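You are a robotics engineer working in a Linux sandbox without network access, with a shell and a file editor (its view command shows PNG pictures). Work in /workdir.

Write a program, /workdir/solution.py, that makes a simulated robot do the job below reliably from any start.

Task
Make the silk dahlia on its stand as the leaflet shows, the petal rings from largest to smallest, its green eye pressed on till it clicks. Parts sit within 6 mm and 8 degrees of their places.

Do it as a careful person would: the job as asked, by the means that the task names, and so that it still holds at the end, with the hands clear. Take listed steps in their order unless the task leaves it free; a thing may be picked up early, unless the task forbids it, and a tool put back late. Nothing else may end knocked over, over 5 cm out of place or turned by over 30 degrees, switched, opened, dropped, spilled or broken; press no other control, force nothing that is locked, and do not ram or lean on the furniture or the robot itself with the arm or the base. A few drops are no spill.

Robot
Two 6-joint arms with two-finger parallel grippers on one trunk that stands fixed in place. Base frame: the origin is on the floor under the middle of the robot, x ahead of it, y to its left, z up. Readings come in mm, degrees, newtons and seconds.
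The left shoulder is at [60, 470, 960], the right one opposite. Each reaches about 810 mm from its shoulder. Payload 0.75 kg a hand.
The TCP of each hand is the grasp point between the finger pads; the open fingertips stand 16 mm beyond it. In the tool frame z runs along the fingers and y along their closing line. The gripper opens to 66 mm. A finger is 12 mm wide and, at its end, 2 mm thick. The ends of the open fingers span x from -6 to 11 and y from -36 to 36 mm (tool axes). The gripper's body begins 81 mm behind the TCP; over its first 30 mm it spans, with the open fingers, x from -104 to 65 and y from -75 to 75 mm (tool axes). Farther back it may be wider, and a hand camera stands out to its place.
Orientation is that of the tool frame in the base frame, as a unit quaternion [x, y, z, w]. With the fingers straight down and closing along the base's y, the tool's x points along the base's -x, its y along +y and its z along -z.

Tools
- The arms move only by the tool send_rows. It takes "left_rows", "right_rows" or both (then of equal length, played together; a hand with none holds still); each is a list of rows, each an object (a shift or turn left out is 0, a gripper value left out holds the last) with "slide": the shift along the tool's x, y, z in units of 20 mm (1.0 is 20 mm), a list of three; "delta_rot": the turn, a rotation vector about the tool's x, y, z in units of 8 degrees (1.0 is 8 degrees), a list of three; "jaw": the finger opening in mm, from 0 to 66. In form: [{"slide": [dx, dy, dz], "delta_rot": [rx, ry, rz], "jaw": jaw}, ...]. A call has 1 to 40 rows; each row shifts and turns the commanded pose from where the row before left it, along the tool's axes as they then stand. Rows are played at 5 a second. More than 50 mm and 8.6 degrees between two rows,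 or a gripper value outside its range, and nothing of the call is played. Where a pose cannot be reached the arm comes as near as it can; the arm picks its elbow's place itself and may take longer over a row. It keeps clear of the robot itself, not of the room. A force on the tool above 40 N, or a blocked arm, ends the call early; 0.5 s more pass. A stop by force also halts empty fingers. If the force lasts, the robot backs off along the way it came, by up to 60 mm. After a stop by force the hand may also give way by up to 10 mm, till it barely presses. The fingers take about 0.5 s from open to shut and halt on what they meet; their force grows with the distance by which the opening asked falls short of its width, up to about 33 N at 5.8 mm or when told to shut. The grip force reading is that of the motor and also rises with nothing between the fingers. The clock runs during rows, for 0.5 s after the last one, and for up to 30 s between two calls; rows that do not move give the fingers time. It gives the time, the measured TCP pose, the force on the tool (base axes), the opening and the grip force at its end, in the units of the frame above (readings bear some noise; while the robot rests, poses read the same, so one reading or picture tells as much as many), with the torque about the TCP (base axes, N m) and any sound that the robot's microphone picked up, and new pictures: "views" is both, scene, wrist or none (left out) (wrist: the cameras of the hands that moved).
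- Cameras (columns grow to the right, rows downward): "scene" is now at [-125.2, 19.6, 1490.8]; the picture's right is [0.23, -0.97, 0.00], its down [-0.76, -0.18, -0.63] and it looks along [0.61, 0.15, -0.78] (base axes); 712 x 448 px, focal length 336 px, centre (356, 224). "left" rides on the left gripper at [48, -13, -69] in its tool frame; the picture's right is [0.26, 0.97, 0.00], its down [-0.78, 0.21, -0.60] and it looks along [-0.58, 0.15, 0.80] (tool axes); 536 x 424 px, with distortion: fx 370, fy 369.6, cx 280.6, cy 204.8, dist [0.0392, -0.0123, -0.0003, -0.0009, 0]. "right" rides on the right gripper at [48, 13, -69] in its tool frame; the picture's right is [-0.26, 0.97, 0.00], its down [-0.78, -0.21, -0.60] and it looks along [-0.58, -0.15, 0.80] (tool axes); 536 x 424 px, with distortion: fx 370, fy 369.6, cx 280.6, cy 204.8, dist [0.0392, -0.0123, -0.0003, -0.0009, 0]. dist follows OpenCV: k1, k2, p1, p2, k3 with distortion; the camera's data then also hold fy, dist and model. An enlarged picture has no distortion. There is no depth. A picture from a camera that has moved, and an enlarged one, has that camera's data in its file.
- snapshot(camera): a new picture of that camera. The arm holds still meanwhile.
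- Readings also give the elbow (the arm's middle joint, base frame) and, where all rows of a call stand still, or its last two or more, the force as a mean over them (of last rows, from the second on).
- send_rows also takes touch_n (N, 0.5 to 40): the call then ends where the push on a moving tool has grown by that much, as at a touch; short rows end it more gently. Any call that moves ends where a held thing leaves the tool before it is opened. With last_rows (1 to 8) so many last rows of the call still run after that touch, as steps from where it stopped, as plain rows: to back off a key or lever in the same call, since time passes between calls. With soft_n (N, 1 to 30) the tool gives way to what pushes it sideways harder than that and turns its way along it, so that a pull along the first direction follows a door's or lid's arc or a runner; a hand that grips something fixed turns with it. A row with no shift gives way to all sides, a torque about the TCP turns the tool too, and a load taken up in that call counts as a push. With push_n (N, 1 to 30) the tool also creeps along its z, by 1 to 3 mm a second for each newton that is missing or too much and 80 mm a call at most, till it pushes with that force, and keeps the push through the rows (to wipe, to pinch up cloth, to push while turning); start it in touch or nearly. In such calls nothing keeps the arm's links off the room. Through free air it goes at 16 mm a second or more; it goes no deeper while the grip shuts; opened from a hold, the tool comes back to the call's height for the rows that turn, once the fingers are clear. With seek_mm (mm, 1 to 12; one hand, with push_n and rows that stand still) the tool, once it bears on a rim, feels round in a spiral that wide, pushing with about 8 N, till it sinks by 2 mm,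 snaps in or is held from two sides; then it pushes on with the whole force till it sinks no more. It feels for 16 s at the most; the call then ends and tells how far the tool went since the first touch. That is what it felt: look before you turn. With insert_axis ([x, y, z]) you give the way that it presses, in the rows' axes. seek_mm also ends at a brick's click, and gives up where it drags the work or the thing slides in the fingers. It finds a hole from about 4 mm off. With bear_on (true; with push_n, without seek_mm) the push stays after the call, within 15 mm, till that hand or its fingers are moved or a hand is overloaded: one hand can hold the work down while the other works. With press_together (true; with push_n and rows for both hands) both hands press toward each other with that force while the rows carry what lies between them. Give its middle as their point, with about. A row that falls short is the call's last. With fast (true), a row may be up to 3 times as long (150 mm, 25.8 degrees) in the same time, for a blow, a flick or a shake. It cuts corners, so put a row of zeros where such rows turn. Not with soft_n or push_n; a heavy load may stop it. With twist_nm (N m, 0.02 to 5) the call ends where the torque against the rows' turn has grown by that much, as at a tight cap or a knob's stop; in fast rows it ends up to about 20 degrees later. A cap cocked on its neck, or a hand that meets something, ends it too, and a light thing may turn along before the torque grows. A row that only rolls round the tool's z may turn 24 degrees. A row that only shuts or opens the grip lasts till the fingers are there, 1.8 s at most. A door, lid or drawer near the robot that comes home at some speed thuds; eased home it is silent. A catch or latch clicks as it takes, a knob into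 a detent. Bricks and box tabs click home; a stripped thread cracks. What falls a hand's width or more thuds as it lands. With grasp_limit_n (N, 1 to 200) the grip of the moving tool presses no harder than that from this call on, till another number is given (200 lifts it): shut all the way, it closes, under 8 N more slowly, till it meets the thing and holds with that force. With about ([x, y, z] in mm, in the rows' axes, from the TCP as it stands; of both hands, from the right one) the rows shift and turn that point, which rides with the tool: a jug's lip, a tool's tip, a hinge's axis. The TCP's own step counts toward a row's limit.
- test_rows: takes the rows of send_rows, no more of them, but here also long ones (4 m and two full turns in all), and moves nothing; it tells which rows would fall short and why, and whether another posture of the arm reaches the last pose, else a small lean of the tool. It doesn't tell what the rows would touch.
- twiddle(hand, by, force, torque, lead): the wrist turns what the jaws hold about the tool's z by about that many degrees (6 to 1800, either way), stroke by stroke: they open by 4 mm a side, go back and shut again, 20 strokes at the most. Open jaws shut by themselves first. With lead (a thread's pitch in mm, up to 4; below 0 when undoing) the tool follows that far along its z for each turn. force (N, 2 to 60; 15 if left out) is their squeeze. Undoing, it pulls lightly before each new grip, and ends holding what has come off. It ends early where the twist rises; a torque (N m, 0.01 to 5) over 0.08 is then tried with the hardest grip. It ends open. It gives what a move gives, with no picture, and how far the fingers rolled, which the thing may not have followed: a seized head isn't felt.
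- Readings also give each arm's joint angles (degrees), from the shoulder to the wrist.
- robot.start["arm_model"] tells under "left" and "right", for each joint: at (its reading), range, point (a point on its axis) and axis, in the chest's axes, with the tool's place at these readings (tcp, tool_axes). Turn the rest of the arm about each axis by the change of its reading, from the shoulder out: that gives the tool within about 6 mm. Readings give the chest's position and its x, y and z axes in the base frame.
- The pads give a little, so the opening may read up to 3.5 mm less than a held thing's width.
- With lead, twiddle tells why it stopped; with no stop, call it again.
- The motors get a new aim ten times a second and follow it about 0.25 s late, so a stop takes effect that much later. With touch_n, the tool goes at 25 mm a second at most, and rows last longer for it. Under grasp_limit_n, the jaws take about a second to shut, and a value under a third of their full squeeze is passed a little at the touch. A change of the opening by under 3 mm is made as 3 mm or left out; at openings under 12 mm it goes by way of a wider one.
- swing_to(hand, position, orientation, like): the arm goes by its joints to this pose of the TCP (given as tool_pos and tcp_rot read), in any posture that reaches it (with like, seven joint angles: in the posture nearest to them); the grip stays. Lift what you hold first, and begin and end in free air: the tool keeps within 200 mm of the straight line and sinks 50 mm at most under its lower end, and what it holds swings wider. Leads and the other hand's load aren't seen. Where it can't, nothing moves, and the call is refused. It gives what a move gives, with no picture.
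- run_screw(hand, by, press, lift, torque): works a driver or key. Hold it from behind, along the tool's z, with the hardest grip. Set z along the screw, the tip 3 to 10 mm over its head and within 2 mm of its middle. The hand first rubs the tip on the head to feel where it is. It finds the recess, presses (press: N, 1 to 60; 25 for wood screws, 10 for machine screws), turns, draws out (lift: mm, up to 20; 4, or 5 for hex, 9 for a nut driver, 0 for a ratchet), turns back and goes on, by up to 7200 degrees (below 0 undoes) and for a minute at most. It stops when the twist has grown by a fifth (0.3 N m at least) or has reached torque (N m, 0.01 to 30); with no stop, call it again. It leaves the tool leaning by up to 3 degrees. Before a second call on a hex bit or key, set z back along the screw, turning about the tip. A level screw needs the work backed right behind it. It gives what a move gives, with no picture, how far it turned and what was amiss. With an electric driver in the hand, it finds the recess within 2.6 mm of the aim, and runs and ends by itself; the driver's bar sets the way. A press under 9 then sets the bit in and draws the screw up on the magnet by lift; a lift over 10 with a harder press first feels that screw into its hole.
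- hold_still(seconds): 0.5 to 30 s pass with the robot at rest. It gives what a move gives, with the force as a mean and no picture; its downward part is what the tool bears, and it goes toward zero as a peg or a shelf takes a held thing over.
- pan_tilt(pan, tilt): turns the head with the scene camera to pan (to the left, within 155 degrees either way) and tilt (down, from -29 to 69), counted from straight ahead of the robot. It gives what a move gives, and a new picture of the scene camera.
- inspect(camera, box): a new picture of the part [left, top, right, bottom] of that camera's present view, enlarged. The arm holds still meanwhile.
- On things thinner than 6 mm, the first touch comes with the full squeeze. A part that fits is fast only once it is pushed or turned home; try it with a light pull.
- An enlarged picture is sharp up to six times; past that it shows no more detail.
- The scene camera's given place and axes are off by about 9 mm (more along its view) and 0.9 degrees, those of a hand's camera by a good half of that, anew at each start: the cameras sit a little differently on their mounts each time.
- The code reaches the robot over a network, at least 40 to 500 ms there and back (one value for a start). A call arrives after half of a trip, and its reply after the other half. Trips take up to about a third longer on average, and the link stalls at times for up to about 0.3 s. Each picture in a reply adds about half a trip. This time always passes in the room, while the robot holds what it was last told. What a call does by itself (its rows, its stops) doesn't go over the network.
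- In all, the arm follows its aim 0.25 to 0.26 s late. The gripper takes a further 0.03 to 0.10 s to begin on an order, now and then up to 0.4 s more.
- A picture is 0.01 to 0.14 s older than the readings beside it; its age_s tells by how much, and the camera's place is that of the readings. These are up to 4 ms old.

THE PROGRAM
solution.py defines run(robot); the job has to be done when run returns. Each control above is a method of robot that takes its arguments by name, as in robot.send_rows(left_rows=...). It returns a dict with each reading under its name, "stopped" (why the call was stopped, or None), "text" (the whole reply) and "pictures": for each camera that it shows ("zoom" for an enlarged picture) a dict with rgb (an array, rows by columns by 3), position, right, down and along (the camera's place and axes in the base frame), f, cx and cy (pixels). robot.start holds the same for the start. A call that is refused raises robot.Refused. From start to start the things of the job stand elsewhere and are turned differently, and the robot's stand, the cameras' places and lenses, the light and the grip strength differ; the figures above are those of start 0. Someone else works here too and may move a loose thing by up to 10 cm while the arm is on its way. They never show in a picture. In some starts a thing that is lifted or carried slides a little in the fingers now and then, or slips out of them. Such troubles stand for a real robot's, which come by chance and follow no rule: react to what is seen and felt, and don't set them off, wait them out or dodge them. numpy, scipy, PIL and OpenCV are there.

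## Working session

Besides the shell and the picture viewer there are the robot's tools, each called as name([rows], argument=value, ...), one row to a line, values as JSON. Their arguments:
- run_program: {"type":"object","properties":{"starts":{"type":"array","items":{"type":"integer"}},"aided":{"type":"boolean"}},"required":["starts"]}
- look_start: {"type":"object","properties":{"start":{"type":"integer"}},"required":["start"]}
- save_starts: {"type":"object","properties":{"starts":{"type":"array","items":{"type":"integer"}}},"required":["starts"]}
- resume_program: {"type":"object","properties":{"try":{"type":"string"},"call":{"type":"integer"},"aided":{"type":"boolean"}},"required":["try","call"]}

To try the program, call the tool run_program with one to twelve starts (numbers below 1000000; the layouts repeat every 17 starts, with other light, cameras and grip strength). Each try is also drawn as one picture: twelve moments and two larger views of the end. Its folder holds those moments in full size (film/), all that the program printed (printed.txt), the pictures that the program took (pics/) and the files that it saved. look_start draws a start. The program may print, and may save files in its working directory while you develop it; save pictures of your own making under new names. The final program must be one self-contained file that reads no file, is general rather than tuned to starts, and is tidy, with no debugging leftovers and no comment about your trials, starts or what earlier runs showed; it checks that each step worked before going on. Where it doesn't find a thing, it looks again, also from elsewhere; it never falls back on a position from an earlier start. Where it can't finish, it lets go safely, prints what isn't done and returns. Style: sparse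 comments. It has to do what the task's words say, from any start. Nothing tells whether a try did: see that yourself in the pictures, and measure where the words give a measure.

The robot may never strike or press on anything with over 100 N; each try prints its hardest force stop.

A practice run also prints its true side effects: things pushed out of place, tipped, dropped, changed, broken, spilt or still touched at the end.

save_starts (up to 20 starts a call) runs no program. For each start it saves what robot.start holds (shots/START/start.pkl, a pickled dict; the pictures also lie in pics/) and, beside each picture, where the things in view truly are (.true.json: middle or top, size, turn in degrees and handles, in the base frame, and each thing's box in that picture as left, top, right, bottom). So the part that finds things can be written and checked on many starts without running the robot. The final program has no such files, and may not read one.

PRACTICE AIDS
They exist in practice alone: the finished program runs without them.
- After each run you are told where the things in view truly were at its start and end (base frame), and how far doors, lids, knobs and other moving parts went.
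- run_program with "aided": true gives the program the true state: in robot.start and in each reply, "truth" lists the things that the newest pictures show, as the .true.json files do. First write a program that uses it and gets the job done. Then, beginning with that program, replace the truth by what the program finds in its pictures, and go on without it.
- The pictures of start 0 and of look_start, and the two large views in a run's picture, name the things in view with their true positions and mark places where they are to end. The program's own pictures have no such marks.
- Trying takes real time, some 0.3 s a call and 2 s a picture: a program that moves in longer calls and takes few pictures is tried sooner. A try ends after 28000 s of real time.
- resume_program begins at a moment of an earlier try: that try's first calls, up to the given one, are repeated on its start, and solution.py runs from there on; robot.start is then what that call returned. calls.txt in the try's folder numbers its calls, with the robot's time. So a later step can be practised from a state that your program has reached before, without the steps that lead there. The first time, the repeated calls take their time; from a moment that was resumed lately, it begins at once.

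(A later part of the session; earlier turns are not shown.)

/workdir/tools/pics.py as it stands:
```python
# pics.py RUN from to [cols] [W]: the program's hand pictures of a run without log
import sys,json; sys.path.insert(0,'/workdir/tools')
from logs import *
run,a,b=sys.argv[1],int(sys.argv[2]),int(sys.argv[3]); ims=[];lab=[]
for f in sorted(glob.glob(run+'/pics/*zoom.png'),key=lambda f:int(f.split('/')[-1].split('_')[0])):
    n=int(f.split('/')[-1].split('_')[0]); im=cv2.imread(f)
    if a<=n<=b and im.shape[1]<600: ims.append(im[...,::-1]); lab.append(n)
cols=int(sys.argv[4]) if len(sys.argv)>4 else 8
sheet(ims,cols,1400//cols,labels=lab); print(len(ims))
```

View /workdir/runs/095_start287/film.png

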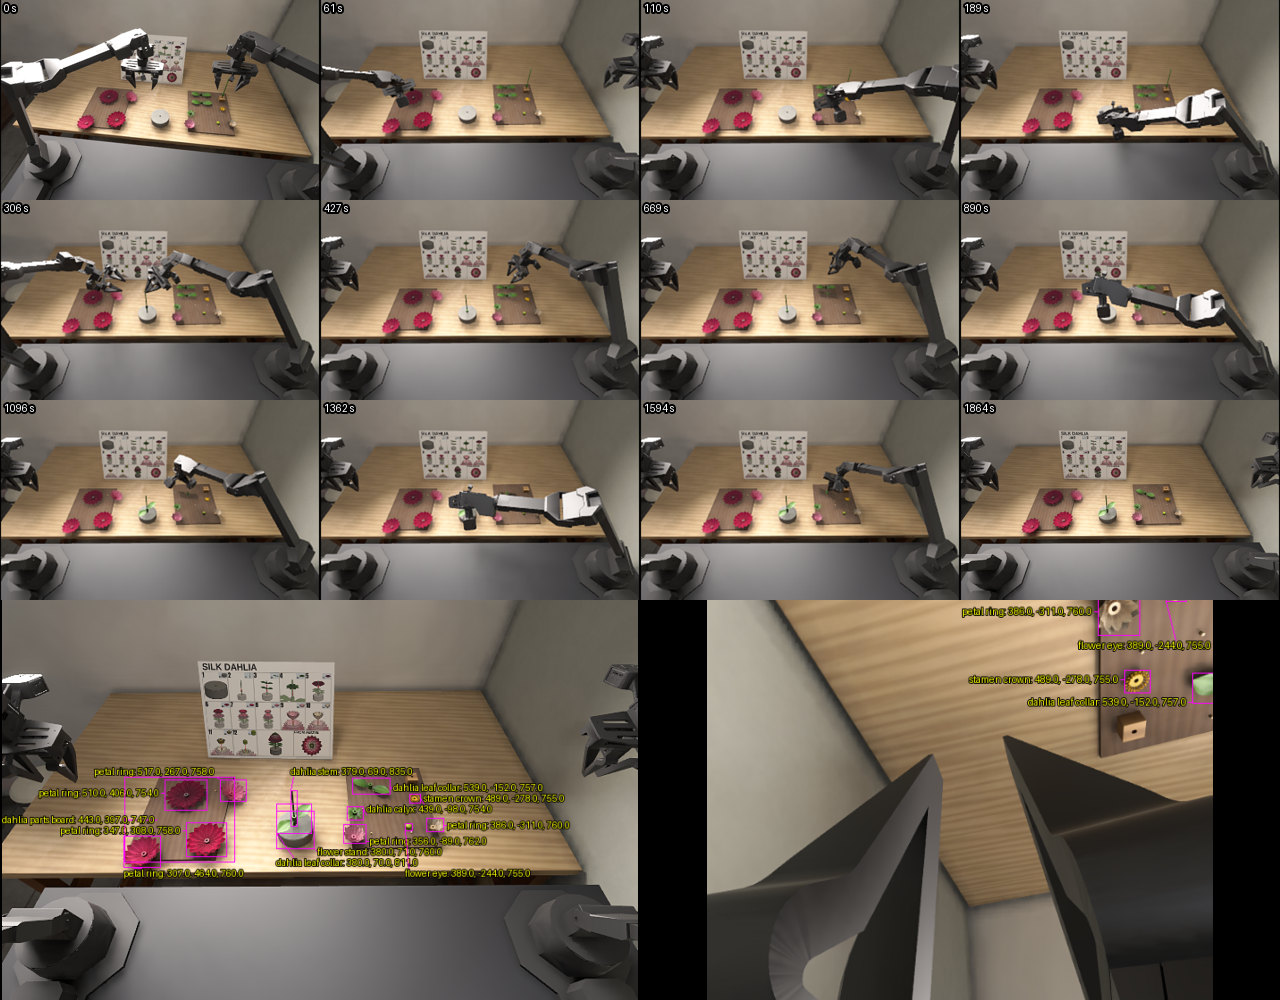

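```bash
cd /workdir && cat src/g_job.py
```

```text
TRIES = 12
PRESS = 26


class Part:
    """A loose part. Depths count down from the top of its hub; `outside` is the depth of a grip round the whole of it."""

    def __init__(self, name, colour, size, length, face=6.4, rim=0, lean=60, outside=None):
        self.name, self.colour, self.size, self.length, self.face, self.rim = name, colour, size, length, face, rim
        self.leans = np.arange(lean, -1, -3)
        self.outside = outside is not None
        self.depth = outside if self.outside else 6.1 if length < 10 else 7.7
        self.width = size if self.outside else 13
        self.jaw = min(size + 12, 66) if self.outside else 22
        self.place, self.seen_axis, self.leaves, self.threaded = None, None, np.zeros(3), False
        self.tried, self.ruled_out, self.too_small = [], [], []

    def doubts(self, place):
        return sum(norm(place - out) < 20 for out in self.ruled_out)

    def grip_point(self, hand):
        return hand.tip - ([2, 0, 1.5] if self.colour in ("leaf", "lime") else [0, 0, 2] if self.outside else [4.6, 0, 0.8])


def leaflet_parts():
    return [Part("first leaf collar", "leaf", 124, 18, face=5.9, lean=65),
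            Part("second leaf collar", "leaf", 124, 18, face=5.9, lean=65),
            Part("calyx", "green", 48, 12, lean=50),
            Part("124 mm ring", "pink", 124, 9, rim=3, lean=44),
            Part("110 mm ring", "pink", 110, 9, rim=11, lean=44),
            Part("96 mm ring", "pink", 96, 9, rim=15, lean=39),
            Part("82 mm ring", "pink", 82, 9, rim=17, lean=33),
            Part("62 mm ring", "pink", 62, 9, rim=19, outside=-11),
            Part("48 mm ring", "cream", 48, 9, rim=15, outside=-8),
            Part("stamen crown", "yellow", 30, 9, face=8.55, rim=5, outside=-1),
            Part("eye", "lime", 16, 14, outside=4.7)]


class Job:
    def __init__(self, robot):
        self.robot = robot
        self.setbacks = Trouble, robot.Refused, ValueError, cv2.error  # the last two from a fit to a useless picture
        self.hands = [Hand(robot, name) for name in HANDS]
        self.stem, self.parts = Part("stem", "green", 13, STEM_LENGTH), leaflet_parts()
        self.upper_collar, self.cups, (self.crown, self.eye) = self.parts[1], self.parts[-4:-2], self.parts[-2:]
        self.loose = [self.stem, *self.parts]
        self.head = self.table = self.tabletop = self.stand = self.block = self.tip = self.leaves = self.offered = None
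        self.walls, self.tries = [], 0
        self.aligned = self.stem_taken = self.clicked = False

    def other(self, hand):
        return self.hands[hand is self.hands[0]]

    def seat(self, part):
        """How far below the stem's tip the top of a part belongs."""
        return KNOB - sum(below.length for below in self.parts[:self.parts.index(part) + 1])

    def flower(self):
        """The stand and what is on it as posts: x, y, radius, top."""
        posts = [] if self.stand is None else [(*self.stand[:2], 52, self.stand[2])]
        if self.tip is not None:
            posts.append((*self.tip[:2], 6, self.tip[2] + 5))
            if self.under_leaves():
                return posts + [(*(self.tip + self.leaves * out)[:2], 13, self.tip[2] - KNOB + 10) for out in (-46, -22, 22, 46)]
            posts += [(*self.tip[:2], part.size / 2 + 2, self.tip[2] - self.seat(part) + part.rim)
                      for part in self.parts if part not in self.loose]
        return posts

    def under_leaves(self):
        """Whether a part has fallen onto the stand, below the leaves on the stem."""
        part = self.offered
        return part in self.parts[1:3] and part.place is not None and STAND_TOP < part.place[2] < self.tip[2] - KNOB + 12

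    def holder(self, doubt=0):
        """The block that the stem comes in, as posts."""
        posts = [] if self.block is None else [(*self.block[:2], 22, self.block[2])]
        return posts if self.stem.place is None else [*posts, (*self.stem.place[:2], 8 + doubt, self.stem.place[2])]

    def others(self, part):
        """The other loose parts, as posts."""
        return [(*other.place[:2], min(other.size / 2, 50), other.place[2] + other.rim)
                for other in self.parts if other in self.loose and other is not part and other.place is not None]

    def posts(self):
        return self.walls + self.flower() + self.holder(12 if self.aligned else 45)

    def take_stock(self, table, parts, beyond=0):
        """Give these parts their places, where the map shows them on the table or that far beyond its edge."""
        table.open &= (self.tabletop > 12 - beyond) & ~table.covered(self.walls)
        if self.stand is None:
            self.stand = table.stand(np.r_[np.mean(AREA, 1), STAND_TOP], 700)
        table.open &= ~table.covered([(x, y, radius + 5, top + 5) for x, y, radius, top in self.flower()])
        if self.stem in parts:
            self.stem.place = tip = table.standing_stem()
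            if self.stem_taken and (tip is None or min(norm((tip - hole)[:2]) for hole in (self.block, self.stand)) > 30):
                self.stem.place = table.lying_stem()
            elif tip is not None and not self.stem_taken:
                self.block = tip - UP * 146
        known = [(*part.place[:2], part.size / 3, part.place[2]) for part in self.parts if part.place is not None]
        table.open &= ~table.covered(known)
        for part, places in table.find([part for part in parts if part is not self.stem], self.holder()).items():
            taken = [other.place for other in self.parts if other.place is not None and other.colour in ("leaf", "green")]
            places = [place for place in places if part.doubts(place) < 2 and all(norm(other - place) > 20 for other in taken)]
            part.place = min(places, key=part.doubts, default=None)

    def survey(self):
        """Find the things on the table with the head's camera."""
        hand = min(self.hands, key=lambda hand: hand.p[2])
        self.go(hand, hand.parking())
        self.robot.tag = 'survey'  # dev
        table = self.table = Table(self.head.tiles())
        self.robot.snapshot(camera='scene'); self.robot.tag = None  # dev
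        if self.tip is None:
            self.tabletop, self.walls = table.top(), table.leaflet()
        self.stand = self.stand if self.aligned else None
        old = [part.place for part in self.loose]  # dev
        for part in self.loose:
            part.place = None
        self.take_stock(table, [part for part in self.loose if all(hand.load is not part for hand in self.hands)])
        for part, o in zip(self.loose, old):  # dev
            if part.place is None or o is not None and norm(o - part.place) > 25: note('SURVEY', part.name, o, part.place)

    def follow_stand(self):
        """Where the head's camera shows the stand elsewhere, a hand's camera decides."""
        seen = self.table.stand(self.stand, 130)
        if seen is not None and norm(seen - self.stand) > 10:
            what, old = ("stand's hole", self.stand) if self.tip is None else ("stem's tip", self.tip)
            hand = min(self.hands, key=lambda hand: (hand.load is not None, norm(seen - hand.shoulder)))
            guess = old + (seen - self.stand) * (self.tries % 3 != 0)
            self.face(hand, guess, 220, 40)
            shift = self.sight_level(hand, what, guess, 45) - old
            note('NOTE stand moved', seen - self.stand, shift)
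            if norm(shift) > 7:
                self.stand, self.tip = self.stand + shift, None if self.tip is None else self.tip + shift
                self.survey()

    def search(self, found):
        """Look over the table with the hands' cameras till something is found."""
        for x, y in ((600, 90), (380, 130), (560, 400), (380, 400)):
            for hand in self.hands:
                if found():
                    return
                spot = np.array([x, y * hand.side, TABLE])
                note('NOTE search', spot)
                try:
                    self.face(hand, spot, 340, 35)
                except Trouble:
                    continue
                missing = [part for part in self.loose if part.place is None and all(h.load is not part for h in self.hands)]
                self.take_stock(Table([hand.look(spot, 400)]), missing, 25 * self.tries)

    def search_flower(self, part):
        """Look for a part that has fallen into the flower or onto the stand; gives the hand to take it out."""
        heights = [self.tip[2] - self.seat(part) + 12] + [STAND_TOP + part.length] * (part in self.parts[1:3])
        for height, hand in itertools.product(heights, self.hands[::1 if self.tries % 2 else -1]):
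            part.place = np.r_[self.tip[:2], height]
            try:
                part.place, axis = self.locate(hand, part, max(40, part.size / 2 + 15) if part.colour == "pink" else 40)
            except Trouble:
                continue
            note('NOTE in flower', part.place - self.tip, axis)
            side = across(part.place - self.tip, UP) if self.under_leaves() else axis
            hand = sorted(self.hands, key=lambda hand: angle(side, hand.shoulder - part.place))[self.tries % 3 == 0]
            if self.under_leaves() and axis[2] < 0.9:
                self.turn_over(hand, part, part.place, axis)
                raise Trouble(f"the {part.name} lay tipped on the stand")
            return hand

    def need(self, part):
        """Find a part; gives the hand to take it, the farther one where the nearer doesn't serve."""
        if part.place is None:
            self.survey()
        if part is self.offered:
            place = None if part.place is None or part.doubts(part.place) else part.place
            hand = self.search_flower(part) if place is None or part.colour == "pink" else None
            if hand:
                return hand
            part.place = place
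        self.search(lambda: part.place is not None)
        if part.place is None:
            part.ruled_out.clear()
            raise Trouble(f"the {part.name} is not to be seen")
        near, far = sorted(self.hands, key=lambda hand: norm(part.place - hand.shoulder))
        serves = self.tries % 4 != 3 and self.can_place(near, part)
        return near if serves or norm((part.place - far.shoulder)[:2]) > 690 else far

    def go(self, hand, q, **options):
        other = self.other(hand)
        if norm(other.q - other.parking()) > 8:
            other.follow(route(other, other.parking(), self.posts() + shadow(hand), other.load_balls()))
        hand.follow(route(hand, q, self.posts(), hand.load_balls()), **options)

    def rate(self, hand, spots, point, R, load=NOTHING):
        """The cost of bringing a point of the tool to each of the spots, for many tool axes; later tries favour other sides."""
        rated = [rate_poses(hand, spot - R @ point, R, self.posts(), load) for spot in spots]
        rolls = np.array([q[:, 5] for q, _ in rated])
        variety = R[:, :, 2] @ heading(137 * self.tries) * (self.tries > 1)
        return np.max([cost for _, cost in rated], 0) + np.ptp(rolls, 0) / 20 + np.abs(rolls[0]) / 150 + variety

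    def stance(self, hand, spots, point, R, extra=0.0, load=NOTHING):
        cost = self.rate(hand, spots, point, R, load) + extra
        if np.isinf(cost.min()):
            raise Trouble(f"a place is out of the {hand.hand} hand's reach")
        return R[np.argmin(cost)]

    def face(self, hand, target, distance, lean=23, axis=UP):
        """Bring the hand's camera before the target; at a lean of 23 it looks along the axis."""
        point = hand.before_camera(distance)
        R, leans = leanings(axis, np.arange(-12, 64, 5))
        extra = np.abs(leans - lean) / 4 + norm(hand.ik(target - R @ point, R) - hand.q) / 100
        R = self.stance(hand, [target], point, R, extra, OPEN_FINGERS)
        self.go(hand, hand.ik(target - R @ point, R), jaw=None if hand.load else 60, rest=2)

    def sight(self, hand, what, guess, spread, axis=UP):
        """Find a feature of the stem or the stand, first in a wide picture if need be."""
        shape, detail, least, fits = FEATURES[what]
        if spread > 10:
            guess = find_shape(hand.look(guess, spread + 6), guess, [axis], shape, detail, spread, fits)[0]
        view = hand.look(guess, 9)
        point, _, share = find_shape(view, guess, [axis], shape, detail, min(spread, 10), fits)
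        if share < 0.8: note('   sight', what, point, 'share %.2f' % share)
        if share < least - 0.15 * (hand.load is self.stem):
            raise Trouble(f"the {what} is not where it was expected")
        return view, point

    def sight_level(self, hand, what, guess, spread):
        """A feature's place from one view, where its height is known."""
        view, point = self.sight(hand, what, guess, spread)
        return view.on_plane(view.project(point), guess)

    def measure(self, hand, what, guess, spread, distance=140):
        """A feature's place from two views; a rough guess is first bettered from where the fingers hide less."""
        if spread > 16:
            self.face(hand, guess, 270, 40)
            guess, spread = self.sight_level(hand, what, guess, spread), 16
        rays = []
        for lean in (48, 20):
            self.face(hand, guess, distance, lean)
            view, guess = self.sight(hand, what, guess, spread)
            rays.append((view.eye, guess - view.eye))
        return crossing(rays)[0] if angle(rays[0][1], rays[1][1]) > 12 else guess

    def outline(self, hand, part):
        """The top and axis of the crown or the stem, however it lies, from its outline in slanting views."""
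        planes, ways = [], unit(UP + heading(hand.q[0] + 20 * self.tries + np.array([180, 300, 60, 120, 240, 0])))
        clear = gap_to(part.place + ways[:, None] * np.arange(25, 100, 10)[:, None], self.posts()).min(1)
        for way in ways[np.argsort(-np.minimum(clear, 15), kind="stable")]:
            if len(planes) < 3:
                try:
                    self.face(hand, part.place, 160 + part.length / 2, axis=way)
                except Trouble:
                    continue
                found = outline_planes(hand.look(part.place, 50 + part.length / 2), part.colour, part.place)
                planes += [found] * (len(found) > 5)
        if len(planes) > 1:
            top, axis, off = fit_outline(np.vstack(planes), PROFILES[part.colour], part.place)
            note('outline', len(planes), top, axis, 'off %.2f' % off)
            if off < 0.4 + part.length / 100:
                return top, axis
        part.ruled_out.append(part.place)
        raise Trouble(f"the {part.name} is not where it was seen")

    def calibrate(self, hand):
        """Learn the arm's and its camera's errors by looking at one hub from many postures."""
        hand.forget()
        self.need(self.stem)
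        near = sorted((part for part in self.parts[2:9] if part.place is not None),
                      key=lambda part: abs(norm(part.place[:2] - hand.shoulder[:2]) - 470))
< truncated lines 271-604 >
...         return True
        covered, reached = hand.tip[2] - top[2], (top - hand.tip + [5, 0, 0]) @ axis
        note('   covered %.1f reached %.1f' % (covered, reached))
        leeway += self.tries / 2
        return covered > 2.8 - leeway and (reached < 10 + leeway if part is self.eye else reached > 5.3 - leeway)

    def pick(self, hand, part):
        for _ in range(4 * (part is self.crown and part.place[2] < STAND_TOP)):
            top, axis = self.outline(hand, part)
            self.offered, part.place = None, top
            if axis[2] > 0.55:
                break
            self.turn_over(hand, part, top, axis)
        top, axis = self.locate(hand, part)
        if top[2] < STAND_TOP:
            self.offered = None
        if not self.offered and part.size > 62:
            with contextlib.suppress(Trouble):
                self.face(hand, top, 220, axis=axis)
        if not self.offered and part.size > 62 and part.colour == "pink":
            span = petal_span(hand.look(top, 80), top + 0.7 * part.rim * axis, axis)
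            note('span', part.size, span)
            if span < part.size - 15:
                part.too_small.append(part.place)
                raise Trouble(f"a smaller ring lies where the {part.name} was expected")
        under, way = self.under_leaves(), self.grasp(hand, part, top, axis)
        if under:
            self.draw_out(hand)
        hand.move(hand.p + unit(UP - way) * 28, step=8, rest=2)
        self.in_hand(hand)

    def in_hand(self, hand):
        """Measure how the part sits in the fingers; gives the lower end of its bore, and its axis."""
        part, (top, axis) = hand.load, hand.held
        if hand.width < 0.6 * part.width:
            raise Trouble(f"the {part.name} is not in the fingers")
        poses, mark = self.hub(hand, part, hand.at(top), hand.R @ axis, 6, 28)
        if mark < 0.4:
            poses, mark = self.hub(hand, part, hand.at(top), hand.R @ axis, 16, 28 if part is self.eye else 56)
        if mark < 0.4:
            raise Trouble(f"the {part.name} sits badly in the fingers")
        seen, seen_axis = min(poses, key=lambda pose: angle(pose[1], hand.R @ axis))
        sight, square = unit(seen - hand.view.eye) @ hand.R, part is self.eye or not part.outside
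        seen_axis, earlier = seen_axis @ hand.R, part.seen_axis
        held = (seen - hand.p) @ hand.R, likely_axis(seen_axis, sight, axis, 0.015 if part is self.eye else 0.006, square)
        if part is self.eye:
            likely = unit(seen_axis + earlier) if earlier is not None and angle(seen_axis, earlier) < 3 else held[1]
            held, part.seen_axis = (held[0] + 5 * (likely - seen_axis), likely), seen_axis
        note('in hand', held[0], 'moved %.1f turned %.1f' % (norm(held[0] - top), angle(held[1], axis)), 'lean %.1f side %.1f' % (lean_of(held[1]), np.degrees(held[1][1])), 'seen %.1f %.1f' % (lean_of(seen_axis), np.degrees(seen_axis[1])), 'mark %.2f' % mark, hand.width)
        if part is self.upper_collar:
            part.leaves = find_leaves(hand.look(seen, 60), seen, hand.R @ held[1]) @ hand.R
        hand.held = held
        return held[0] - held[1] * part.length, held[1]

    def bring_over(self, hand, part):
        """Carry the held part to just above the stem's tip; gives the lower end of its bore."""
        for tilt in (3.5, 4, 5, 6) if part is self.eye else (6, 6, 6, 6):
            (top, axis), leaves = hand.held, part.leaves
            end = top - axis * part.length
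            R = leanings(UP, [lean_of(axis)])[0]
            R = R @ turn_onto(axis, R[0].T @ UP)
            extra = self.askew(R @ leaves) if part is self.upper_collar else 0.0
            R = self.stance(hand, [self.tip + UP * 40, self.tip - UP * 12], end, R, extra)
            if part.colour == "leaf" and self.leaves is not None: note('askew', angle(R @ part.leaves, self.leaves))
            self.go(hand, hand.ik(self.tip + UP * 40 - R @ end, R), rest=2)
            end, now = self.in_hand(hand)
            if angle(now, axis) < 8 and abs(np.cross(leaves, part.leaves) @ now) < 0.045:
                R = turn_onto(R @ now, UP) @ R
                hand.move(self.tip + UP * 22 - R @ end, R, 6)
                hand.lower(self.tip, end, [15, 10, 7, 5])
                end, now = self.in_hand(hand)
                if part is self.eye and not self.well_held(hand, 1):
                    break
                if angle(hand.R @ now, UP) < tilt:
                    hand.hover(self.tip, end, 3.5, 0.5)
                    return end
        raise Trouble(f"the {part.name} doesn't keep still in the fingers")

    def slide_on(self, hand, part, end):
        """Lower the part along the stem, and let it go once the tip shows through it."""
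        if not hand.sink(self.tip, end, 3):
            return False
        least = part.length + (-2 if part is self.crown else 1)
        deep = least if part.outside else min(45, self.seat(part) + part.length - 8)
        hand.lower(self.tip, end, np.linspace(-5, -deep, int(deep / 7) + 2)[1:])
        through = hand.sink(self.tip, end, least)
        share = find_shape(hand.look(self.tip, 9), self.tip, [UP], tip_lines, 0.14, 6, is_green)[2]
        note('down', hand.at(end) - self.tip, hand.force, 'share %.2f' % share)
        return through and share > 0.55

    def press_on(self, hand, part, end):
        """Push the eye till it clicks; False if it lands beside the tip. If it jams, it is left on the tip."""
        hand.heard_click = False
        try:
            hand.sink(self.tip, end, 1.5)
            for _ in range(25):
                depth = (self.tip - hand.at(end))[2]
                if hand.heard_click or hand.force[2] > (PRESS if depth > 3.5 else 8.5):
                    break
                hand.creep(self.tip - UP * (depth + 3), end, within=0.8 if depth > 2.5 else 5)
        finally:
            self.clicked = hand.heard_click
        note('pressed', hand.at(end) - self.tip, hand.force)
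        if depth > 5 and not self.clicked:
            hand.move(hand.p + UP * (depth - 5))
        return self.clicked or depth > 3.5 and angle(hand.R @ self.in_hand(hand)[1], UP) < 12

    def press_again(self):
        """Take a new grip on the eye where it sits on the tip."""
        hand = min(self.hands, key=lambda hand: self.placing_costs(hand, self.eye)[1].min())
        self.eye.place = self.tip + UP * 9
        self.grasp(hand, self.eye, self.locate(hand, self.eye)[0], UP)
        end = self.in_hand(hand)[0]
        self.tip = np.r_[hand.at(end)[:2], self.tip[2]]
        if not self.press_on(hand, self.eye, end):
            raise Trouble("the eye doesn't go on")
        self.let_go(hand, end)

    def is_on(self, part):
        """Whether the part's top shows on the stem at the height where it belongs; twice, unless it was let go there."""
        def hub_lines(view, top, axis):
            return np.vstack([circle_lines(top, axis, radius, 96) for radius in (3, part.face)])

        wanted = 1 if part.threaded else 2
        for look, hand in enumerate(sorted(self.hands, key=lambda hand: norm(hand.p - self.tip)) * 2):
            if (look or self.tries) and part is not self.eye:
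                with contextlib.suppress(Trouble):
                    self.face(hand, self.tip, 130)
                    self.sight_tip(hand)
            axis = unit(self.tip - self.stand + UP * 17)
            top = self.tip - axis * (-4 if part is self.eye else self.seat(part))
            self.face(hand, top, 170, 55)
            if part is self.eye:
                poses, share = self.eye_pose(hand, top, UP, 6, 14)
                seen = poses[0][0]
            else:
                seen, _, share = find_shape(hand.look(top, 18), top, [UP], hub_lines, 0.4, 12, tilt=1)
            seen, miss = crossing([(hand.view.eye, seen - hand.view.eye), (top, axis)])
            note('top', part.name, 'dz %.1f miss %.1f share %.2f' % (seen[2] - top[2], miss, share))
            aside, low, high = (4, -8, 14) if part is self.eye else (2, -0.4 * part.length, 7)
            least = 0.5 if part in self.cups else 0.6 if part.outside else 0.42
            wanted -= share > least and miss < aside and low < seen[2] - top[2] < high
            if not wanted:
                return True
        return False

    def put_on(self, part):
        if not (part is self.offered and self.is_on(part)):
            self.thread(self.need(part), part)
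        elif part is self.eye and not self.clicked:
            self.press_again()
        if part is self.eye and not self.clicked:
            raise Trouble("the eye has not clicked")
        if not self.is_on(part):
            raise Trouble(f"the {part.name} is not seen in its place")
        self.loose.remove(part)
        self.offered = None

    def thread(self, hand, part):
        direct = self.can_place(hand, part) and part.place[2] < STAND_TOP
        if direct:
            if part is self.upper_collar:
                self.sight_leaves(hand)
            self.find_tip(hand, part)
        self.pick(hand, part)
        if not (direct and -20 < lean_of(hand.held[1]) < 75):
            raise Trouble(f"the {part.name} has to be taken anew")
        self.offered = part
        for _ in range(4):
            end = self.bring_over(hand, part)
            if (self.press_on if part is self.eye else self.slide_on)(hand, part, end):
                break
            note('MISS', hand.at(end) - self.tip, hand.force)
            hand.look(hand.at(hand.held[0]), 12)
            hand.move(hand.p + UP * (self.tip[2] + 25 - hand.at(end)[2]), step=8)
            self.face(self.other(hand), self.tip, 130)
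            self.sight_tip(self.other(hand))
        else:
            raise Trouble(f"the {part.name} doesn't go on the stem")
        self.let_go(hand, end)

    def let_go(self, hand, end):
        """Open only a little, so that no finger catches in the petals, and rise over the tip."""
        part = hand.load
        part.threaded = True
        hand.release(max(hand.width, part.width) + {self.eye: 4, self.crown: 3}.get(part, 6))
        if part is self.eye:
            hand.move(hand.p + UP * 14 - unit(across(hand.R[:, 0], UP)) * 14, step=5)
        hand.move(hand.p + UP * (self.tip[2] + 30 - hand.at(end)[2]), step=12)

    def resting_pose(self, hand, middle):
        """A free spot for the middle of the held part and tool axes that set it near upright; the stem is laid flat."""
        part, (top, axis) = hand.load, hand.held
        R = leanings(UP, np.arange(-80, 81, 2))[0][::3]
        rim = np.vstack([circle(top + axis * part.rim, axis, part.size / 2), circle(top - axis * part.length, axis, 8)])
        lifts = UP * -((rim - middle) @ R[:, 2].T).min(0)[:, None]
        tilts = np.abs(angle(R @ axis, UP) - 90 * (part is self.stem))
        hands = [hand] if self.can_place(hand, part) else self.hands
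        best = np.inf, None, None
        spots = self.table.free_spots(hands, max(part.size, part.length) / 2, self.others(part), self.posts())
        for rank, spot in enumerate(spots):
            if rank / 2 > best[0]:
                break
            outward = (R @ axis) @ unit(across(spot - hand.shoulder, UP))
            cost = self.rate(hand, [spot + lifts, spot + lifts + UP * 40], middle, R)
            cost += tilts / 2 + 30 * np.maximum(outward + 0.2, 0) + rank / 2
            if cost.min() < best[0]:
                best = cost.min(), spot + lifts[np.argmin(cost)], R[np.argmin(cost)]
        if np.isinf(best[0]):
            raise Trouble(f"there is no room to put the {part.name} down")
        return best[1:]

    def set_down(self, hand):
        middle = hand.held[0] - hand.held[1] * hand.load.length / 2
        spot, R = self.resting_pose(hand, middle)
        note('set down', hand.load.name, spot, 'tilt %.0f' % angle(R @ hand.held[1], UP))
        self.go(hand, hand.ik(spot + UP * 45 - R @ middle, R))
        hand.move(spot + UP * 15 - R @ middle, R, 8)
        hand.lower(spot, middle, [10, 6, 3, 1, 0, -1, -2])
        hand.release(min(hand.width + 14, 66))
        self.offered = None
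        return spot

    def back_off(self, hand):
        """Go straight up, over the stem's tip if that is near."""
        fingers = hand.at(hand.tip)
        near = self.tip is not None and norm((fingers - self.tip)[:2]) < 70
        try:
            hand.rise(np.clip(self.tip[2] + 40 - fingers[2], 35, 90) if near else 35)
        except Trouble:
            hand.move(hand.p - heading(hand.q[0]) * 40, step=10)

    def come_free(self, hand):
        """Back off; fingers that are empty, or have shut on the stem or the fixed eye, open first."""
        hand.grip(None)
        at_stem = self.tip is not None and norm((hand.at(hand.tip) - self.tip)[:2]) < 25
        if hand.width < (7 if at_stem else 2) or hand.load is self.eye and self.clicked:
            hand.load = None
        if not hand.load:
            hand.grip(max(hand.width, 22))
        self.back_off(hand)

    def recover(self):
        for hand in self.hands:
            self.come_free(hand)
            if hand.load and hand.load is not self.stem:
                self.set_down(hand)
                self.back_off(hand)
        self.survey()
        if self.aligned:
            self.follow_stand()

    def attempt(self, step, *args):
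        print('==', step.__name__, [getattr(a, 'name', None) or a.hand for a in args])  # dev
        for self.tries in range(TRIES):
            try:
                if self.tries:
                    self.recover()
                return step(*args)
            except self.setbacks as trouble:
                reason = trouble
                note('TROUBLE', trouble if isinstance(trouble, Trouble) else _tb.format_exc())
        raise Trouble(reason)

    def work(self):
        for hand in self.hands:
            with contextlib.suppress(self.robot.Refused):
                hand.swing(PARK)
        self.head = Head(self.robot)
        self.attempt(self.survey)
        for hand in self.hands:
            self.attempt(self.calibrate, hand)
        self.attempt(self.align)
        self.attempt(self.set_stem)
        for part in self.parts:
            self.attempt(self.put_on, part)

    def put_away(self, hand):
        """Put down what the hand still holds, and take it away."""
        for _ in range(4):
            with contextlib.suppress(*self.setbacks):
                self.come_free(hand)
                if hand.load:
                    self.set_down(hand)
                    self.back_off(hand)
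                return hand.follow(route(hand, PARK, self.posts(), hand.load_balls()))
        print(f"The {hand.hand} hand could not be put away.")


def run(robot):
    job = Job(robot)
    try:
        job.work()
    except job.setbacks as trouble:
        print(f"Stopped, as {trouble}. Not in place: {', '.join(part.name for part in job.loose)}.")
    finally:
        for hand in sorted(job.hands, key=lambda hand: hand.load is None):
            job.put_away(hand)
```

```bash
cd /workdir && sed -n 268,440p src/g_job.py
```

```text
        self.need(self.stem)
        near = sorted((part for part in self.parts[2:9] if part.place is not None),
                      key=lambda part: abs(norm(part.place[:2] - hand.shoulder[:2]) - 470))
        if not near:
            raise Trouble("no petal ring is to be seen")
        part = near[self.tries % min(len(near), 3)]
        spot, biases, misses = part.place, [], 0
        for q in viewing_poses(hand, spot, self.posts(), 11):
            self.go(hand, q, jaw=60, rest=3)
            poses, mark = self.hub(hand, part, spot, UP, 35 if hand.sightings else 55 + 5 * self.tries, 45)
            biases.append(hand.view.bias)
            misses = 0 if mark > 0.6 else misses + 1
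            if misses == 3:
                break
            if not misses:
                spot, scatter = hand.fit_errors(poses[0][0])
        note('calibrated', hand.hand, part.name, len(hand.sightings), hand.zero, 'scatter %.2f' % scatter if hand.sightings else '')
        if len(hand.sightings) < 8 or scatter > 1.0:
            raise Trouble(f"the {part.name} did not serve to calibrate the {hand.hand} arm")
        hand.bias = np.median(biases, 0)
        self.go(hand, PARK + [0, 0, 0, 0, -15, 0])
        hand.find_fingertips()

    def need_stand(self):
        self.search(lambda: self.stand is not None)
        if self.stand is None:
            raise Trouble("the stand is not to be seen")
        return self.stand

    def align(self):
        """Both arms see the stand's hole; their distances to it tell what their waists are off by."""
        before = self.need_stand()
        seen = [self.measure(hand, "stand's hole", before, 65 + 4 * min(self.tries, 6)) for hand in self.hands]
        self.survey()
        note('stand again', self.need_stand() - before)
        if norm(self.need_stand() - before) > 4:
            raise Trouble("the stand has moved")
        ways = np.array([np.cross(UP, point - hand.shoulder)[:2] for point, hand in zip(seen, self.hands)])
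        turns = np.degrees(np.linalg.solve((ways * [[1], [-1]]).T, (seen[1] - seen[0])[:2]))
        note('waists', turns, seen[0][2], seen[1][2])
        if np.abs(turns).max() > 4.5 or max(abs(point[2] - STAND_TOP) for point in seen) > 12:
            raise Trouble("the arms disagree about the stand")
        for hand, by, point in zip(self.hands, turns, seen):
            hand.correct(hand.zero + [by, 0, 0, 0, 0, 0], UP * (STAND_TOP - point[2]))
        hole = np.r_[seen[1][:2] + ways[1] * np.radians(turns[1]), STAND_TOP]
        self.head.correct(self.stand, hole)
        self.stand, self.aligned = hole, True
        self.survey()

    def take_stem(self, hand):
        tip = self.stem.place
        self.face(hand, tip, 150, (50, 35, 62)[self.tries % 3])
        tip = self.sight_level(hand, "stem's tip", tip, 30 + 5 * self.tries)
        self.block, self.stem.place = tip - UP * 146, None
        point = hand.tip - [0, 0, 3]
        R = self.stance(hand, [tip - UP * 22, tip + UP * 40], point, leanings(UP, [44])[0])
        self.stem.place = tip
        self.go(hand, hand.ik(tip + UP * 23 - R @ point, R), jaw=60, rest=2)
        tip = self.sight_level(hand, "stem's tip", tip, 16)
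        grip = tip - UP * 22
        hand.move(grip + UP * 16 - R @ point, R, 10, jaw=24)
        hand.lower(grip, point, [10, 6, 3, 1, 0, 0])
        note('stem', hand.at(point) - grip)
        self.lift_stem(hand, tip, UP)

    def take_lying_stem(self, hand):
        tip, axis = self.outline(hand, self.stem)
        tip[2] = max(tip[2], TABLE + 2.5)
        grip, point = tip - axis * 24, hand.tip - [0, 0, 1]
        R, leans = leanings(axis, range(52, 69, 4))
        R = self.stance(hand, [grip, grip + UP * 40], point, R, 60 * np.abs(R[:, 2, 1]) + np.abs(leans - 60) / 2)
        self.go(hand, hand.ik(grip + UP * 45 - R @ point, R), jaw=30)
        hand.move(grip + UP * 20 - R @ point, R, 8)
        hand.reach_for(grip - UP * 2, point, 12, -UP)
        note('lying stem', hand.at(point) - grip, hand.force, 'lean', angle(-R[:, 2], axis))
        hand.unload()
        self.lift_stem(hand, tip, axis)

    def lift_stem(self, hand, tip, axis):
        hand.grip(0, grasp_limit_n=200)
        hand.load, self.stem.place, self.stem_taken = self.stem, None, True
        hand.held = (tip - hand.p) @ hand.R, unit(axis @ hand.R * [1, 0, 1])
        self.stem_in_hand(hand)
        hand.move(hand.p + UP * 55, step=8, rest=2)

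    def stem_in_hand(self, hand):
        tip, axis = hand.held
        if not 2 < hand.width < 7:
            raise Trouble("the stem is not in the fingers")
        tip = hand.R.T @ (self.sight(hand, "stem's tip", hand.at(tip), 9, hand.R @ axis)[1] - hand.p)
        note('stem in hand', tip, hand.width)
        hand.held = tip, axis
        return tip - axis * STEM_LENGTH

    def find_foot(self, hand):
        """The fingers hide the stem's foot from their own camera, so the other hand looks at it from two sides."""
        other, posts = self.other(hand), self.posts() + shadow(hand)
        point, R = other.before_camera(280), leanings(UP, range(55, 81, 5))[0]
        q, cost = rate_poses(other, self.stand + UP * 25 - R @ point, R, posts, OPEN_FINGERS)
        sights = unit(across(R @ (point - other.seat[0]), UP))
        skew = 10 / (1.02 - (sights @ sights.T) ** 2)
        tip, axis = hand.held
        low, rods = hand.at(tip - axis * (STEM_LENGTH - 25)), {}
        for _ in range(7):
            costs = cost + (skew[min(rods)] if rods else (cost + skew).min(1) + norm(q - other.q) / 200)
            k = np.argmin(costs)
            if len(rods) == 2 or np.isinf(costs[k]):
                break
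            other.follow(route(other, q[k], posts, OPEN_FINGERS), jaw=60, rest=2)
            with contextlib.suppress(Trouble):
                spot = self.sight_level(other, "stand's hole", self.stand, 12) + low - self.stand
                rods[k] = find_rod(other.look(spot, 32), spot)
            cost[sights @ sights[k] > 0.99] = np.inf
        if len(rods) < 2:
            raise Trouble("the stem's foot is not to be seen over the stand's hole")
        offsets, sides = zip(*rods.values())
        shift = np.linalg.lstsq(sides, offsets, rcond=None)[0]
        note('foot', shift, 'angle %.0f' % angle(*sides))
        hand.held = tip, unit((hand.at(tip) - low - shift) @ hand.R)
        return tip - hand.held[1] * STEM_LENGTH

    def plant_stem(self, hand):
        axis, end = hand.held[1], self.stem_in_hand(hand)
        R = self.stance(hand, [self.stand + UP * 40, self.stand - UP * 35], end, leanings(UP, [lean_of(axis)])[0])
        R = turn_onto(R @ axis, UP) @ R
        self.go(hand, hand.ik(self.stand + UP * 35 - R @ end, R), rest=2)
        for _ in range(8):
            guess, end = self.stem_in_hand(hand), self.find_foot(hand)
            R = turn_onto(hand.R @ hand.held[1], UP) @ hand.R
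            hand.move(self.stand + UP * 18 - R @ end, R, 6)
            if norm(end - guess) < 3:
                hand.lower(self.stand, end, [13, 9, 6, 4])
                hand.hover(self.stand, end, 3, 0.7)
                if hand.sink(self.stand, end, 4):
                    hand.lower(self.stand, end, [-9, -15, -21, -26, -30], within=0.9)
                note('planted', hand.at(end) - self.stand, hand.force)
                if (hand.at(end) - self.stand)[2] < -22:
                    break
                note('MISS')
                hand.move(hand.p + UP * (self.stand[2] + 20 - hand.at(end)[2]), step=8)
        else:
            raise Trouble("the stem doesn't go into the stand")
        hand.release(60)
        self.tip = self.stand + UP * TIP_HEIGHT
        hand.move(hand.p + UP * 45)

    def set_stem(self):
        hand = max(self.hands, key=lambda hand: hand.load is self.stem)
        if self.tip is None:
            if hand.load is None:
                hand = self.need(self.stem)
                (self.take_stem if self.stem.place[2] > STAND_TOP else self.take_lying_stem)(hand)
            self.plant_stem(hand)
        other = self.other(hand)
        tip = self.measure(hand, "stem's tip", self.tip, 10, 130)
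        note('tip', tip - self.stand)
        if abs(tip[2] - self.stand[2] - TIP_HEIGHT) > 4:
            raise Trouble("the stem is not down in the stand")
        other.correct(other.zero, tip - self.measure(other, "stem's tip", tip, 9, 130))
        self.tip = tip
        self.loose.remove(self.stem)

    def hub(self, hand, part, spot, axis, spread, tilt):
        """Two poses (top, axis) of a part that one picture leaves open, and a mark up to 1."""
        if part is self.eye:
            return self.eye_pose(hand, spot, axis, spread, tilt)
        stem = [] if self.tip is None else [(*self.tip[:2], 6, self.tip[2])]
        if spread > 6:
            poses, _ = find_bore(hand.look(spot, spread + 8), spot, axis, 3.0, part.face, spread, tilt, stem)
            spot, axis, tilt = *poses[0], 14
        return find_bore(hand.look(spot, 10), spot, axis, 3.0, part.face, 6, tilt, stem)

    def eye_pose(self, hand, top, axis, spread, tilt):
```

```bash
cd /workdir && sed -n 440,606p src/g_job.py
```

```text
    def eye_pose(self, hand, top, axis, spread, tilt):
        middle = top - 7 * axis
        if spread > 6:
            middle = find_eye(hand.look(middle, spread + 10), middle, [axis], spread, 20)[0]
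        view = hand.look(middle, 15)
        all_round = [UP, *unit(np.vstack([circle(UP * z, UP, 1, 8 if z else 12) for z in (0, 1, -1)]))]
        middle, axis, share = find_eye(view, middle, axes_round(axis, 14) if tilt < 30 else all_round, 6, 10)
        facing = axis @ unit(view.eye - middle)
        if tilt >= 30 and abs(facing) > 0.65:
            near = axis * np.sign(facing)
            axis = -near if find_bore(view, middle + 7 * near, near, 2.7, 7.4, 5, 14)[1] > 0.6 else near
            middle, axis, share = find_eye(view, middle, [axis], 4, 10)
        return [(middle + 7 * axis, axis)] * 2, share

    def locate(self, hand, part, spread=40):
        """The top and axis of a loose part, from two views that agree."""
        spot, found, ways = part.place, [], [UP, *unit(UP + circle(0, UP, 0.53 + 0.05 * self.tries, 6))]
        while ways:
            try:
                self.face(hand, spot, 150 if found else 180, axis=ways.pop(0))
            except Trouble:
                continue
            poses, mark = self.hub(hand, part, spot, UP, 12 if found else spread, 56)
            note('   view', poses[0][0] - part.place, 'tilt %.0f %.0f mark %.2f' % (angle(poses[0][1], UP), angle(poses[1][1], UP), mark))
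            if mark < 0.5:
                continue
            sight = unit(hand.view.eye - poses[0][0])
            for (top, axis), (earlier, earlier_sight) in sorted(((a, b) for a in poses for b in found),
                                                                key=lambda pair: angle(pair[0][1], pair[1][0][1])):
                if angle(sight, earlier_sight) > 12 and angle(axis, earlier[1]) < 9 and norm(top - earlier[0]) < 6:
                    axis = unit(axis + earlier[1])
                    return top, UP * np.sign(axis[2]) if abs(axis[2]) > 0.997 else axis
            found += [(pose, sight) for pose in poses]
            spot = poses[0][0] - (7 * (poses[0][1] - UP) if part is self.eye else 0)
            ways.sort(key=lambda way: min(angle(way, pose[1]) for pose in poses) + norm(way - heading(hand.q[0] + 180)) * 10)
        part.ruled_out.append(part.place)
        raise Trouble(f"the {part.name} is not where it was seen")

    def over_stem(self, part):
        return [self.tip + UP * (part.length - part.depth + height) for height in (40, -12)]

    def placing_costs(self, hand, part):
        R, leans = leanings(UP, part.leans)
        return R, self.rate(hand, self.over_stem(part), part.grip_point(hand), R) + np.abs(leans - min(40, leans[0] - 5)) / 6

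    def can_place(self, hand, part):
        return part is self.stem or np.isfinite(self.placing_costs(hand, part)[1].min())

    def sight_tip(self, hand):
        self.tip = self.sight_level(hand, "stem's tip", self.tip, 25 if self.tries > 1 else 9)

    def sight_leaves(self, hand):
        top = self.tip - UP * self.seat(self.parts[0])
        self.face(hand, top, 230, 35)
        self.leaves = find_leaves(hand.look(top, 60), top, UP)
        note('leaves', np.degrees(np.arctan2(*self.leaves[1::-1])))

    def find_tip(self, hand, part):
        """Measure the stem's tip from the posture in which the part is to go on."""
        R, costs = self.placing_costs(hand, part)
        R = R[np.argmin(costs)]
        self.go(hand, hand.ik(self.over_stem(part)[0] - R @ part.grip_point(hand), R), jaw=60, rest=2)
        self.sight_tip(hand)

    def askew(self, leaves):
        """The cost of leaves that don't point like those on the stem, as the leaflet has them."""
        off = 0.0 if self.leaves is None else 90 - np.abs(angle(leaves, self.leaves) - 90)
        return np.where(off > 7, np.inf if self.tries < 3 else off, off ** 2 / 12)

    def choose_grasp(self, hand, part, grip, axis, way):
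        """Tool axes from which the part can be both taken and put on, else just taken, to be set down better."""
        point, R = part.grip_point(hand), leanings(axis, part.leans)[0]
        placing, costs = self.placing_costs(hand, part)
        costs = costs.reshape(len(part.leans), 1, -1)
        if part is self.upper_collar:
            leaves = find_leaves(hand.look(grip, 60), grip + axis * part.depth, axis)
            held = (leaves @ R).reshape(len(part.leans), -1, 3)
            costs = costs + self.askew(np.einsum("lpij,lgj->lgpi", placing.reshape(len(held), -1, 3, 3), held))
        costs = np.broadcast_to(np.minimum(costs.min(2), 55), (len(costs), len(R) // len(costs))).ravel()
        if part in (self.crown, self.eye) or axis[2] < 0 or self.under_leaves():
            turning, leans = leanings(axis, np.outer([-1, 1], [90, 100, 135, 138, 141, 145]).ravel())
            R, costs = np.vstack([R, turning]), np.r_[costs, 60 + 4 * np.maximum(np.abs(leans) - 138, 0)]
        fingers = grip + np.einsum("nij,kj->nki", R, finger_cloud(part.jaw) + hand.tip - point)
        gap = np.minimum(gap_to(fingers, self.posts() + self.others(part)), fingers[..., 2] - TABLE + 9).min(1)
        costs = costs + (np.maximum(12 - gap, 0) / 3) ** 2
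        if part is self.eye or axis[2] < 0.5:
            costs = costs + np.maximum(grip[2] - 6 - fingers[..., 2].min(1), 0) ** 2
        for closing in part.tried:
            costs = costs + 8 * np.abs(R[:, :, 1] @ closing) ** 8
        R = self.stance(hand, [grip, grip - way * 40], point, R, costs)
        part.tried.append(R[:, 1])
        return R

    def grasp(self, hand, part, top, axis):
        """Close the fingers on a part; gives the way they came."""
        depth = part.depth if axis[2] > -0.5 else part.length - part.depth
        way = -UP if part is self.eye else -axis
        point, grip = part.grip_point(hand), top - axis * depth
        R = self.choose_grasp(hand, part, grip, axis, way)
        clear = part.rim + part.depth + 7 if part.outside else part.depth + 5
        self.go(hand, hand.ik(grip - way * (clear + 35) - R @ point, R), jaw=part.jaw)
        hand.move(grip - way * (clear + 10) - R @ point, R, 8, rest=2)
        poses, mark = self.hub(hand, part, top, axis, 6, 14)
        if mark < 0.4:
            raise Trouble(f"the {part.name} has moved")
        grip = poses[0][0] - (poses[0][1] if part is self.eye else axis) * depth
        for last in (False, False, True):
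            short = hand.reach_for(grip, point, clear, way)
            note('at', hand.R.T @ (hand.at(point) - grip), 'up %.1f' % short, hand.force, 'tilt %.0f' % angle(axis, UP), 'lean %.0f' % angle(-R[:, 2], axis))
            if short > -2 or last or not part.outside:
                break
            hand.move(grip - way * (clear + 10) - R @ point, R, 8)
        if short > 3:
            raise Trouble(f"the fingers don't get at the {part.name}")
        hand.unload()
        hand.grip(0, grasp_limit_n=200 if part is self.eye else 10 if part.outside else 15)
        if hand.width < 2 and part in self.cups and top[2] > BOARD + 13:
            hand.grip(part.jaw)
            self.turn_over(hand, part, top - axis * part.length, -axis)
            raise Trouble(f"the {part.name} lay upside down")
        hand.load, hand.held = part, (hand.R.T @ (grip + axis * depth - hand.p), hand.R.T @ axis)
        part.place, part.seen_axis, part.threaded = None, None, False
        self.in_hand(hand)
        if not self.well_held(hand):
            hand.release(part.jaw)
            raise Trouble(f"the grip on the {part.name} is poor")
        return way

    def turn_over(self, hand, part, top, axis):
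        """Take a part that has tumbled from above, and set it down nearer to upright."""
        point, grip = part.grip_point(hand), top + axis * (part.rim - (2 if part in self.cups else 6))
        R, under = self.choose_grasp(hand, part, grip, axis, -UP), self.under_leaves()
        self.go(hand, hand.ik(grip + UP * 50 - R @ point, R), jaw=part.jaw)
        hand.move(grip + UP * 28 - R @ point, R, 8)
        hand.reach_for(grip, point, 18, -UP)
        note('turn over', hand.at(point) - grip, hand.force, 'lean %.0f' % lean_of(axis @ R))
        hand.unload()
        hand.grip(0, grasp_limit_n=15)
        hand.load, hand.held, part.place = part, ((top - hand.p) @ hand.R, axis @ hand.R), None
        note('width', hand.width, hand.force)
        if under:
            self.draw_out(hand)
        self.back_off(hand)
        if hand.width < 10:
            raise Trouble(f"the {part.name} is not in the fingers")
        part.place = self.set_down(hand)
        self.back_off(hand)

    def draw_out(self, hand):
        """Bring the held part out from under the leaves, as far and as straight as the arm can."""
        hand.move(hand.p + UP * 5, step=3)
        aside = across(hand.at(hand.held[0]) - self.tip, UP)
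        shifts = np.array([turn(UP * by) @ unit(aside) * (62 + hand.load.size / 2 - norm(aside)) * share
                           for share in (1, 0.7, 0.4) for by in (0, -25, 25, -50, 50)])
        q = hand.ik(hand.p + shifts, hand.R)
        fit = (hand.margin(q) > 0) & (clearance(hand, q, self.walls + self.holder(), NOTHING) > 3)
        note('NOTE draw out', np.argmax(fit), fit.any())
        if fit.any():
            hand.move(hand.p + shifts[np.argmax(fit)], step=8)

    def well_held(self, hand, leeway=0):
        """The pads have to cover enough of a hub or the eye, but not reach down to where the stamens will be."""
        part, (top, axis) = hand.load, hand.held
        if part.outside and part is not self.eye or abs(lean_of(axis)) > 75:
            return True
        covered, reached = hand.tip[2] - top[2], (top - hand.tip + [5, 0, 0]) @ axis
        note('   covered %.1f reached %.1f' % (covered, reached))
```

```bash
cd /workdir && python3 tools/pics.py runs/095_start287 245 465 8; ls runs/095_start287 | head -20
```

```text
35
calls.txt
film
film.png
pics
printed.txt
solution.py
```

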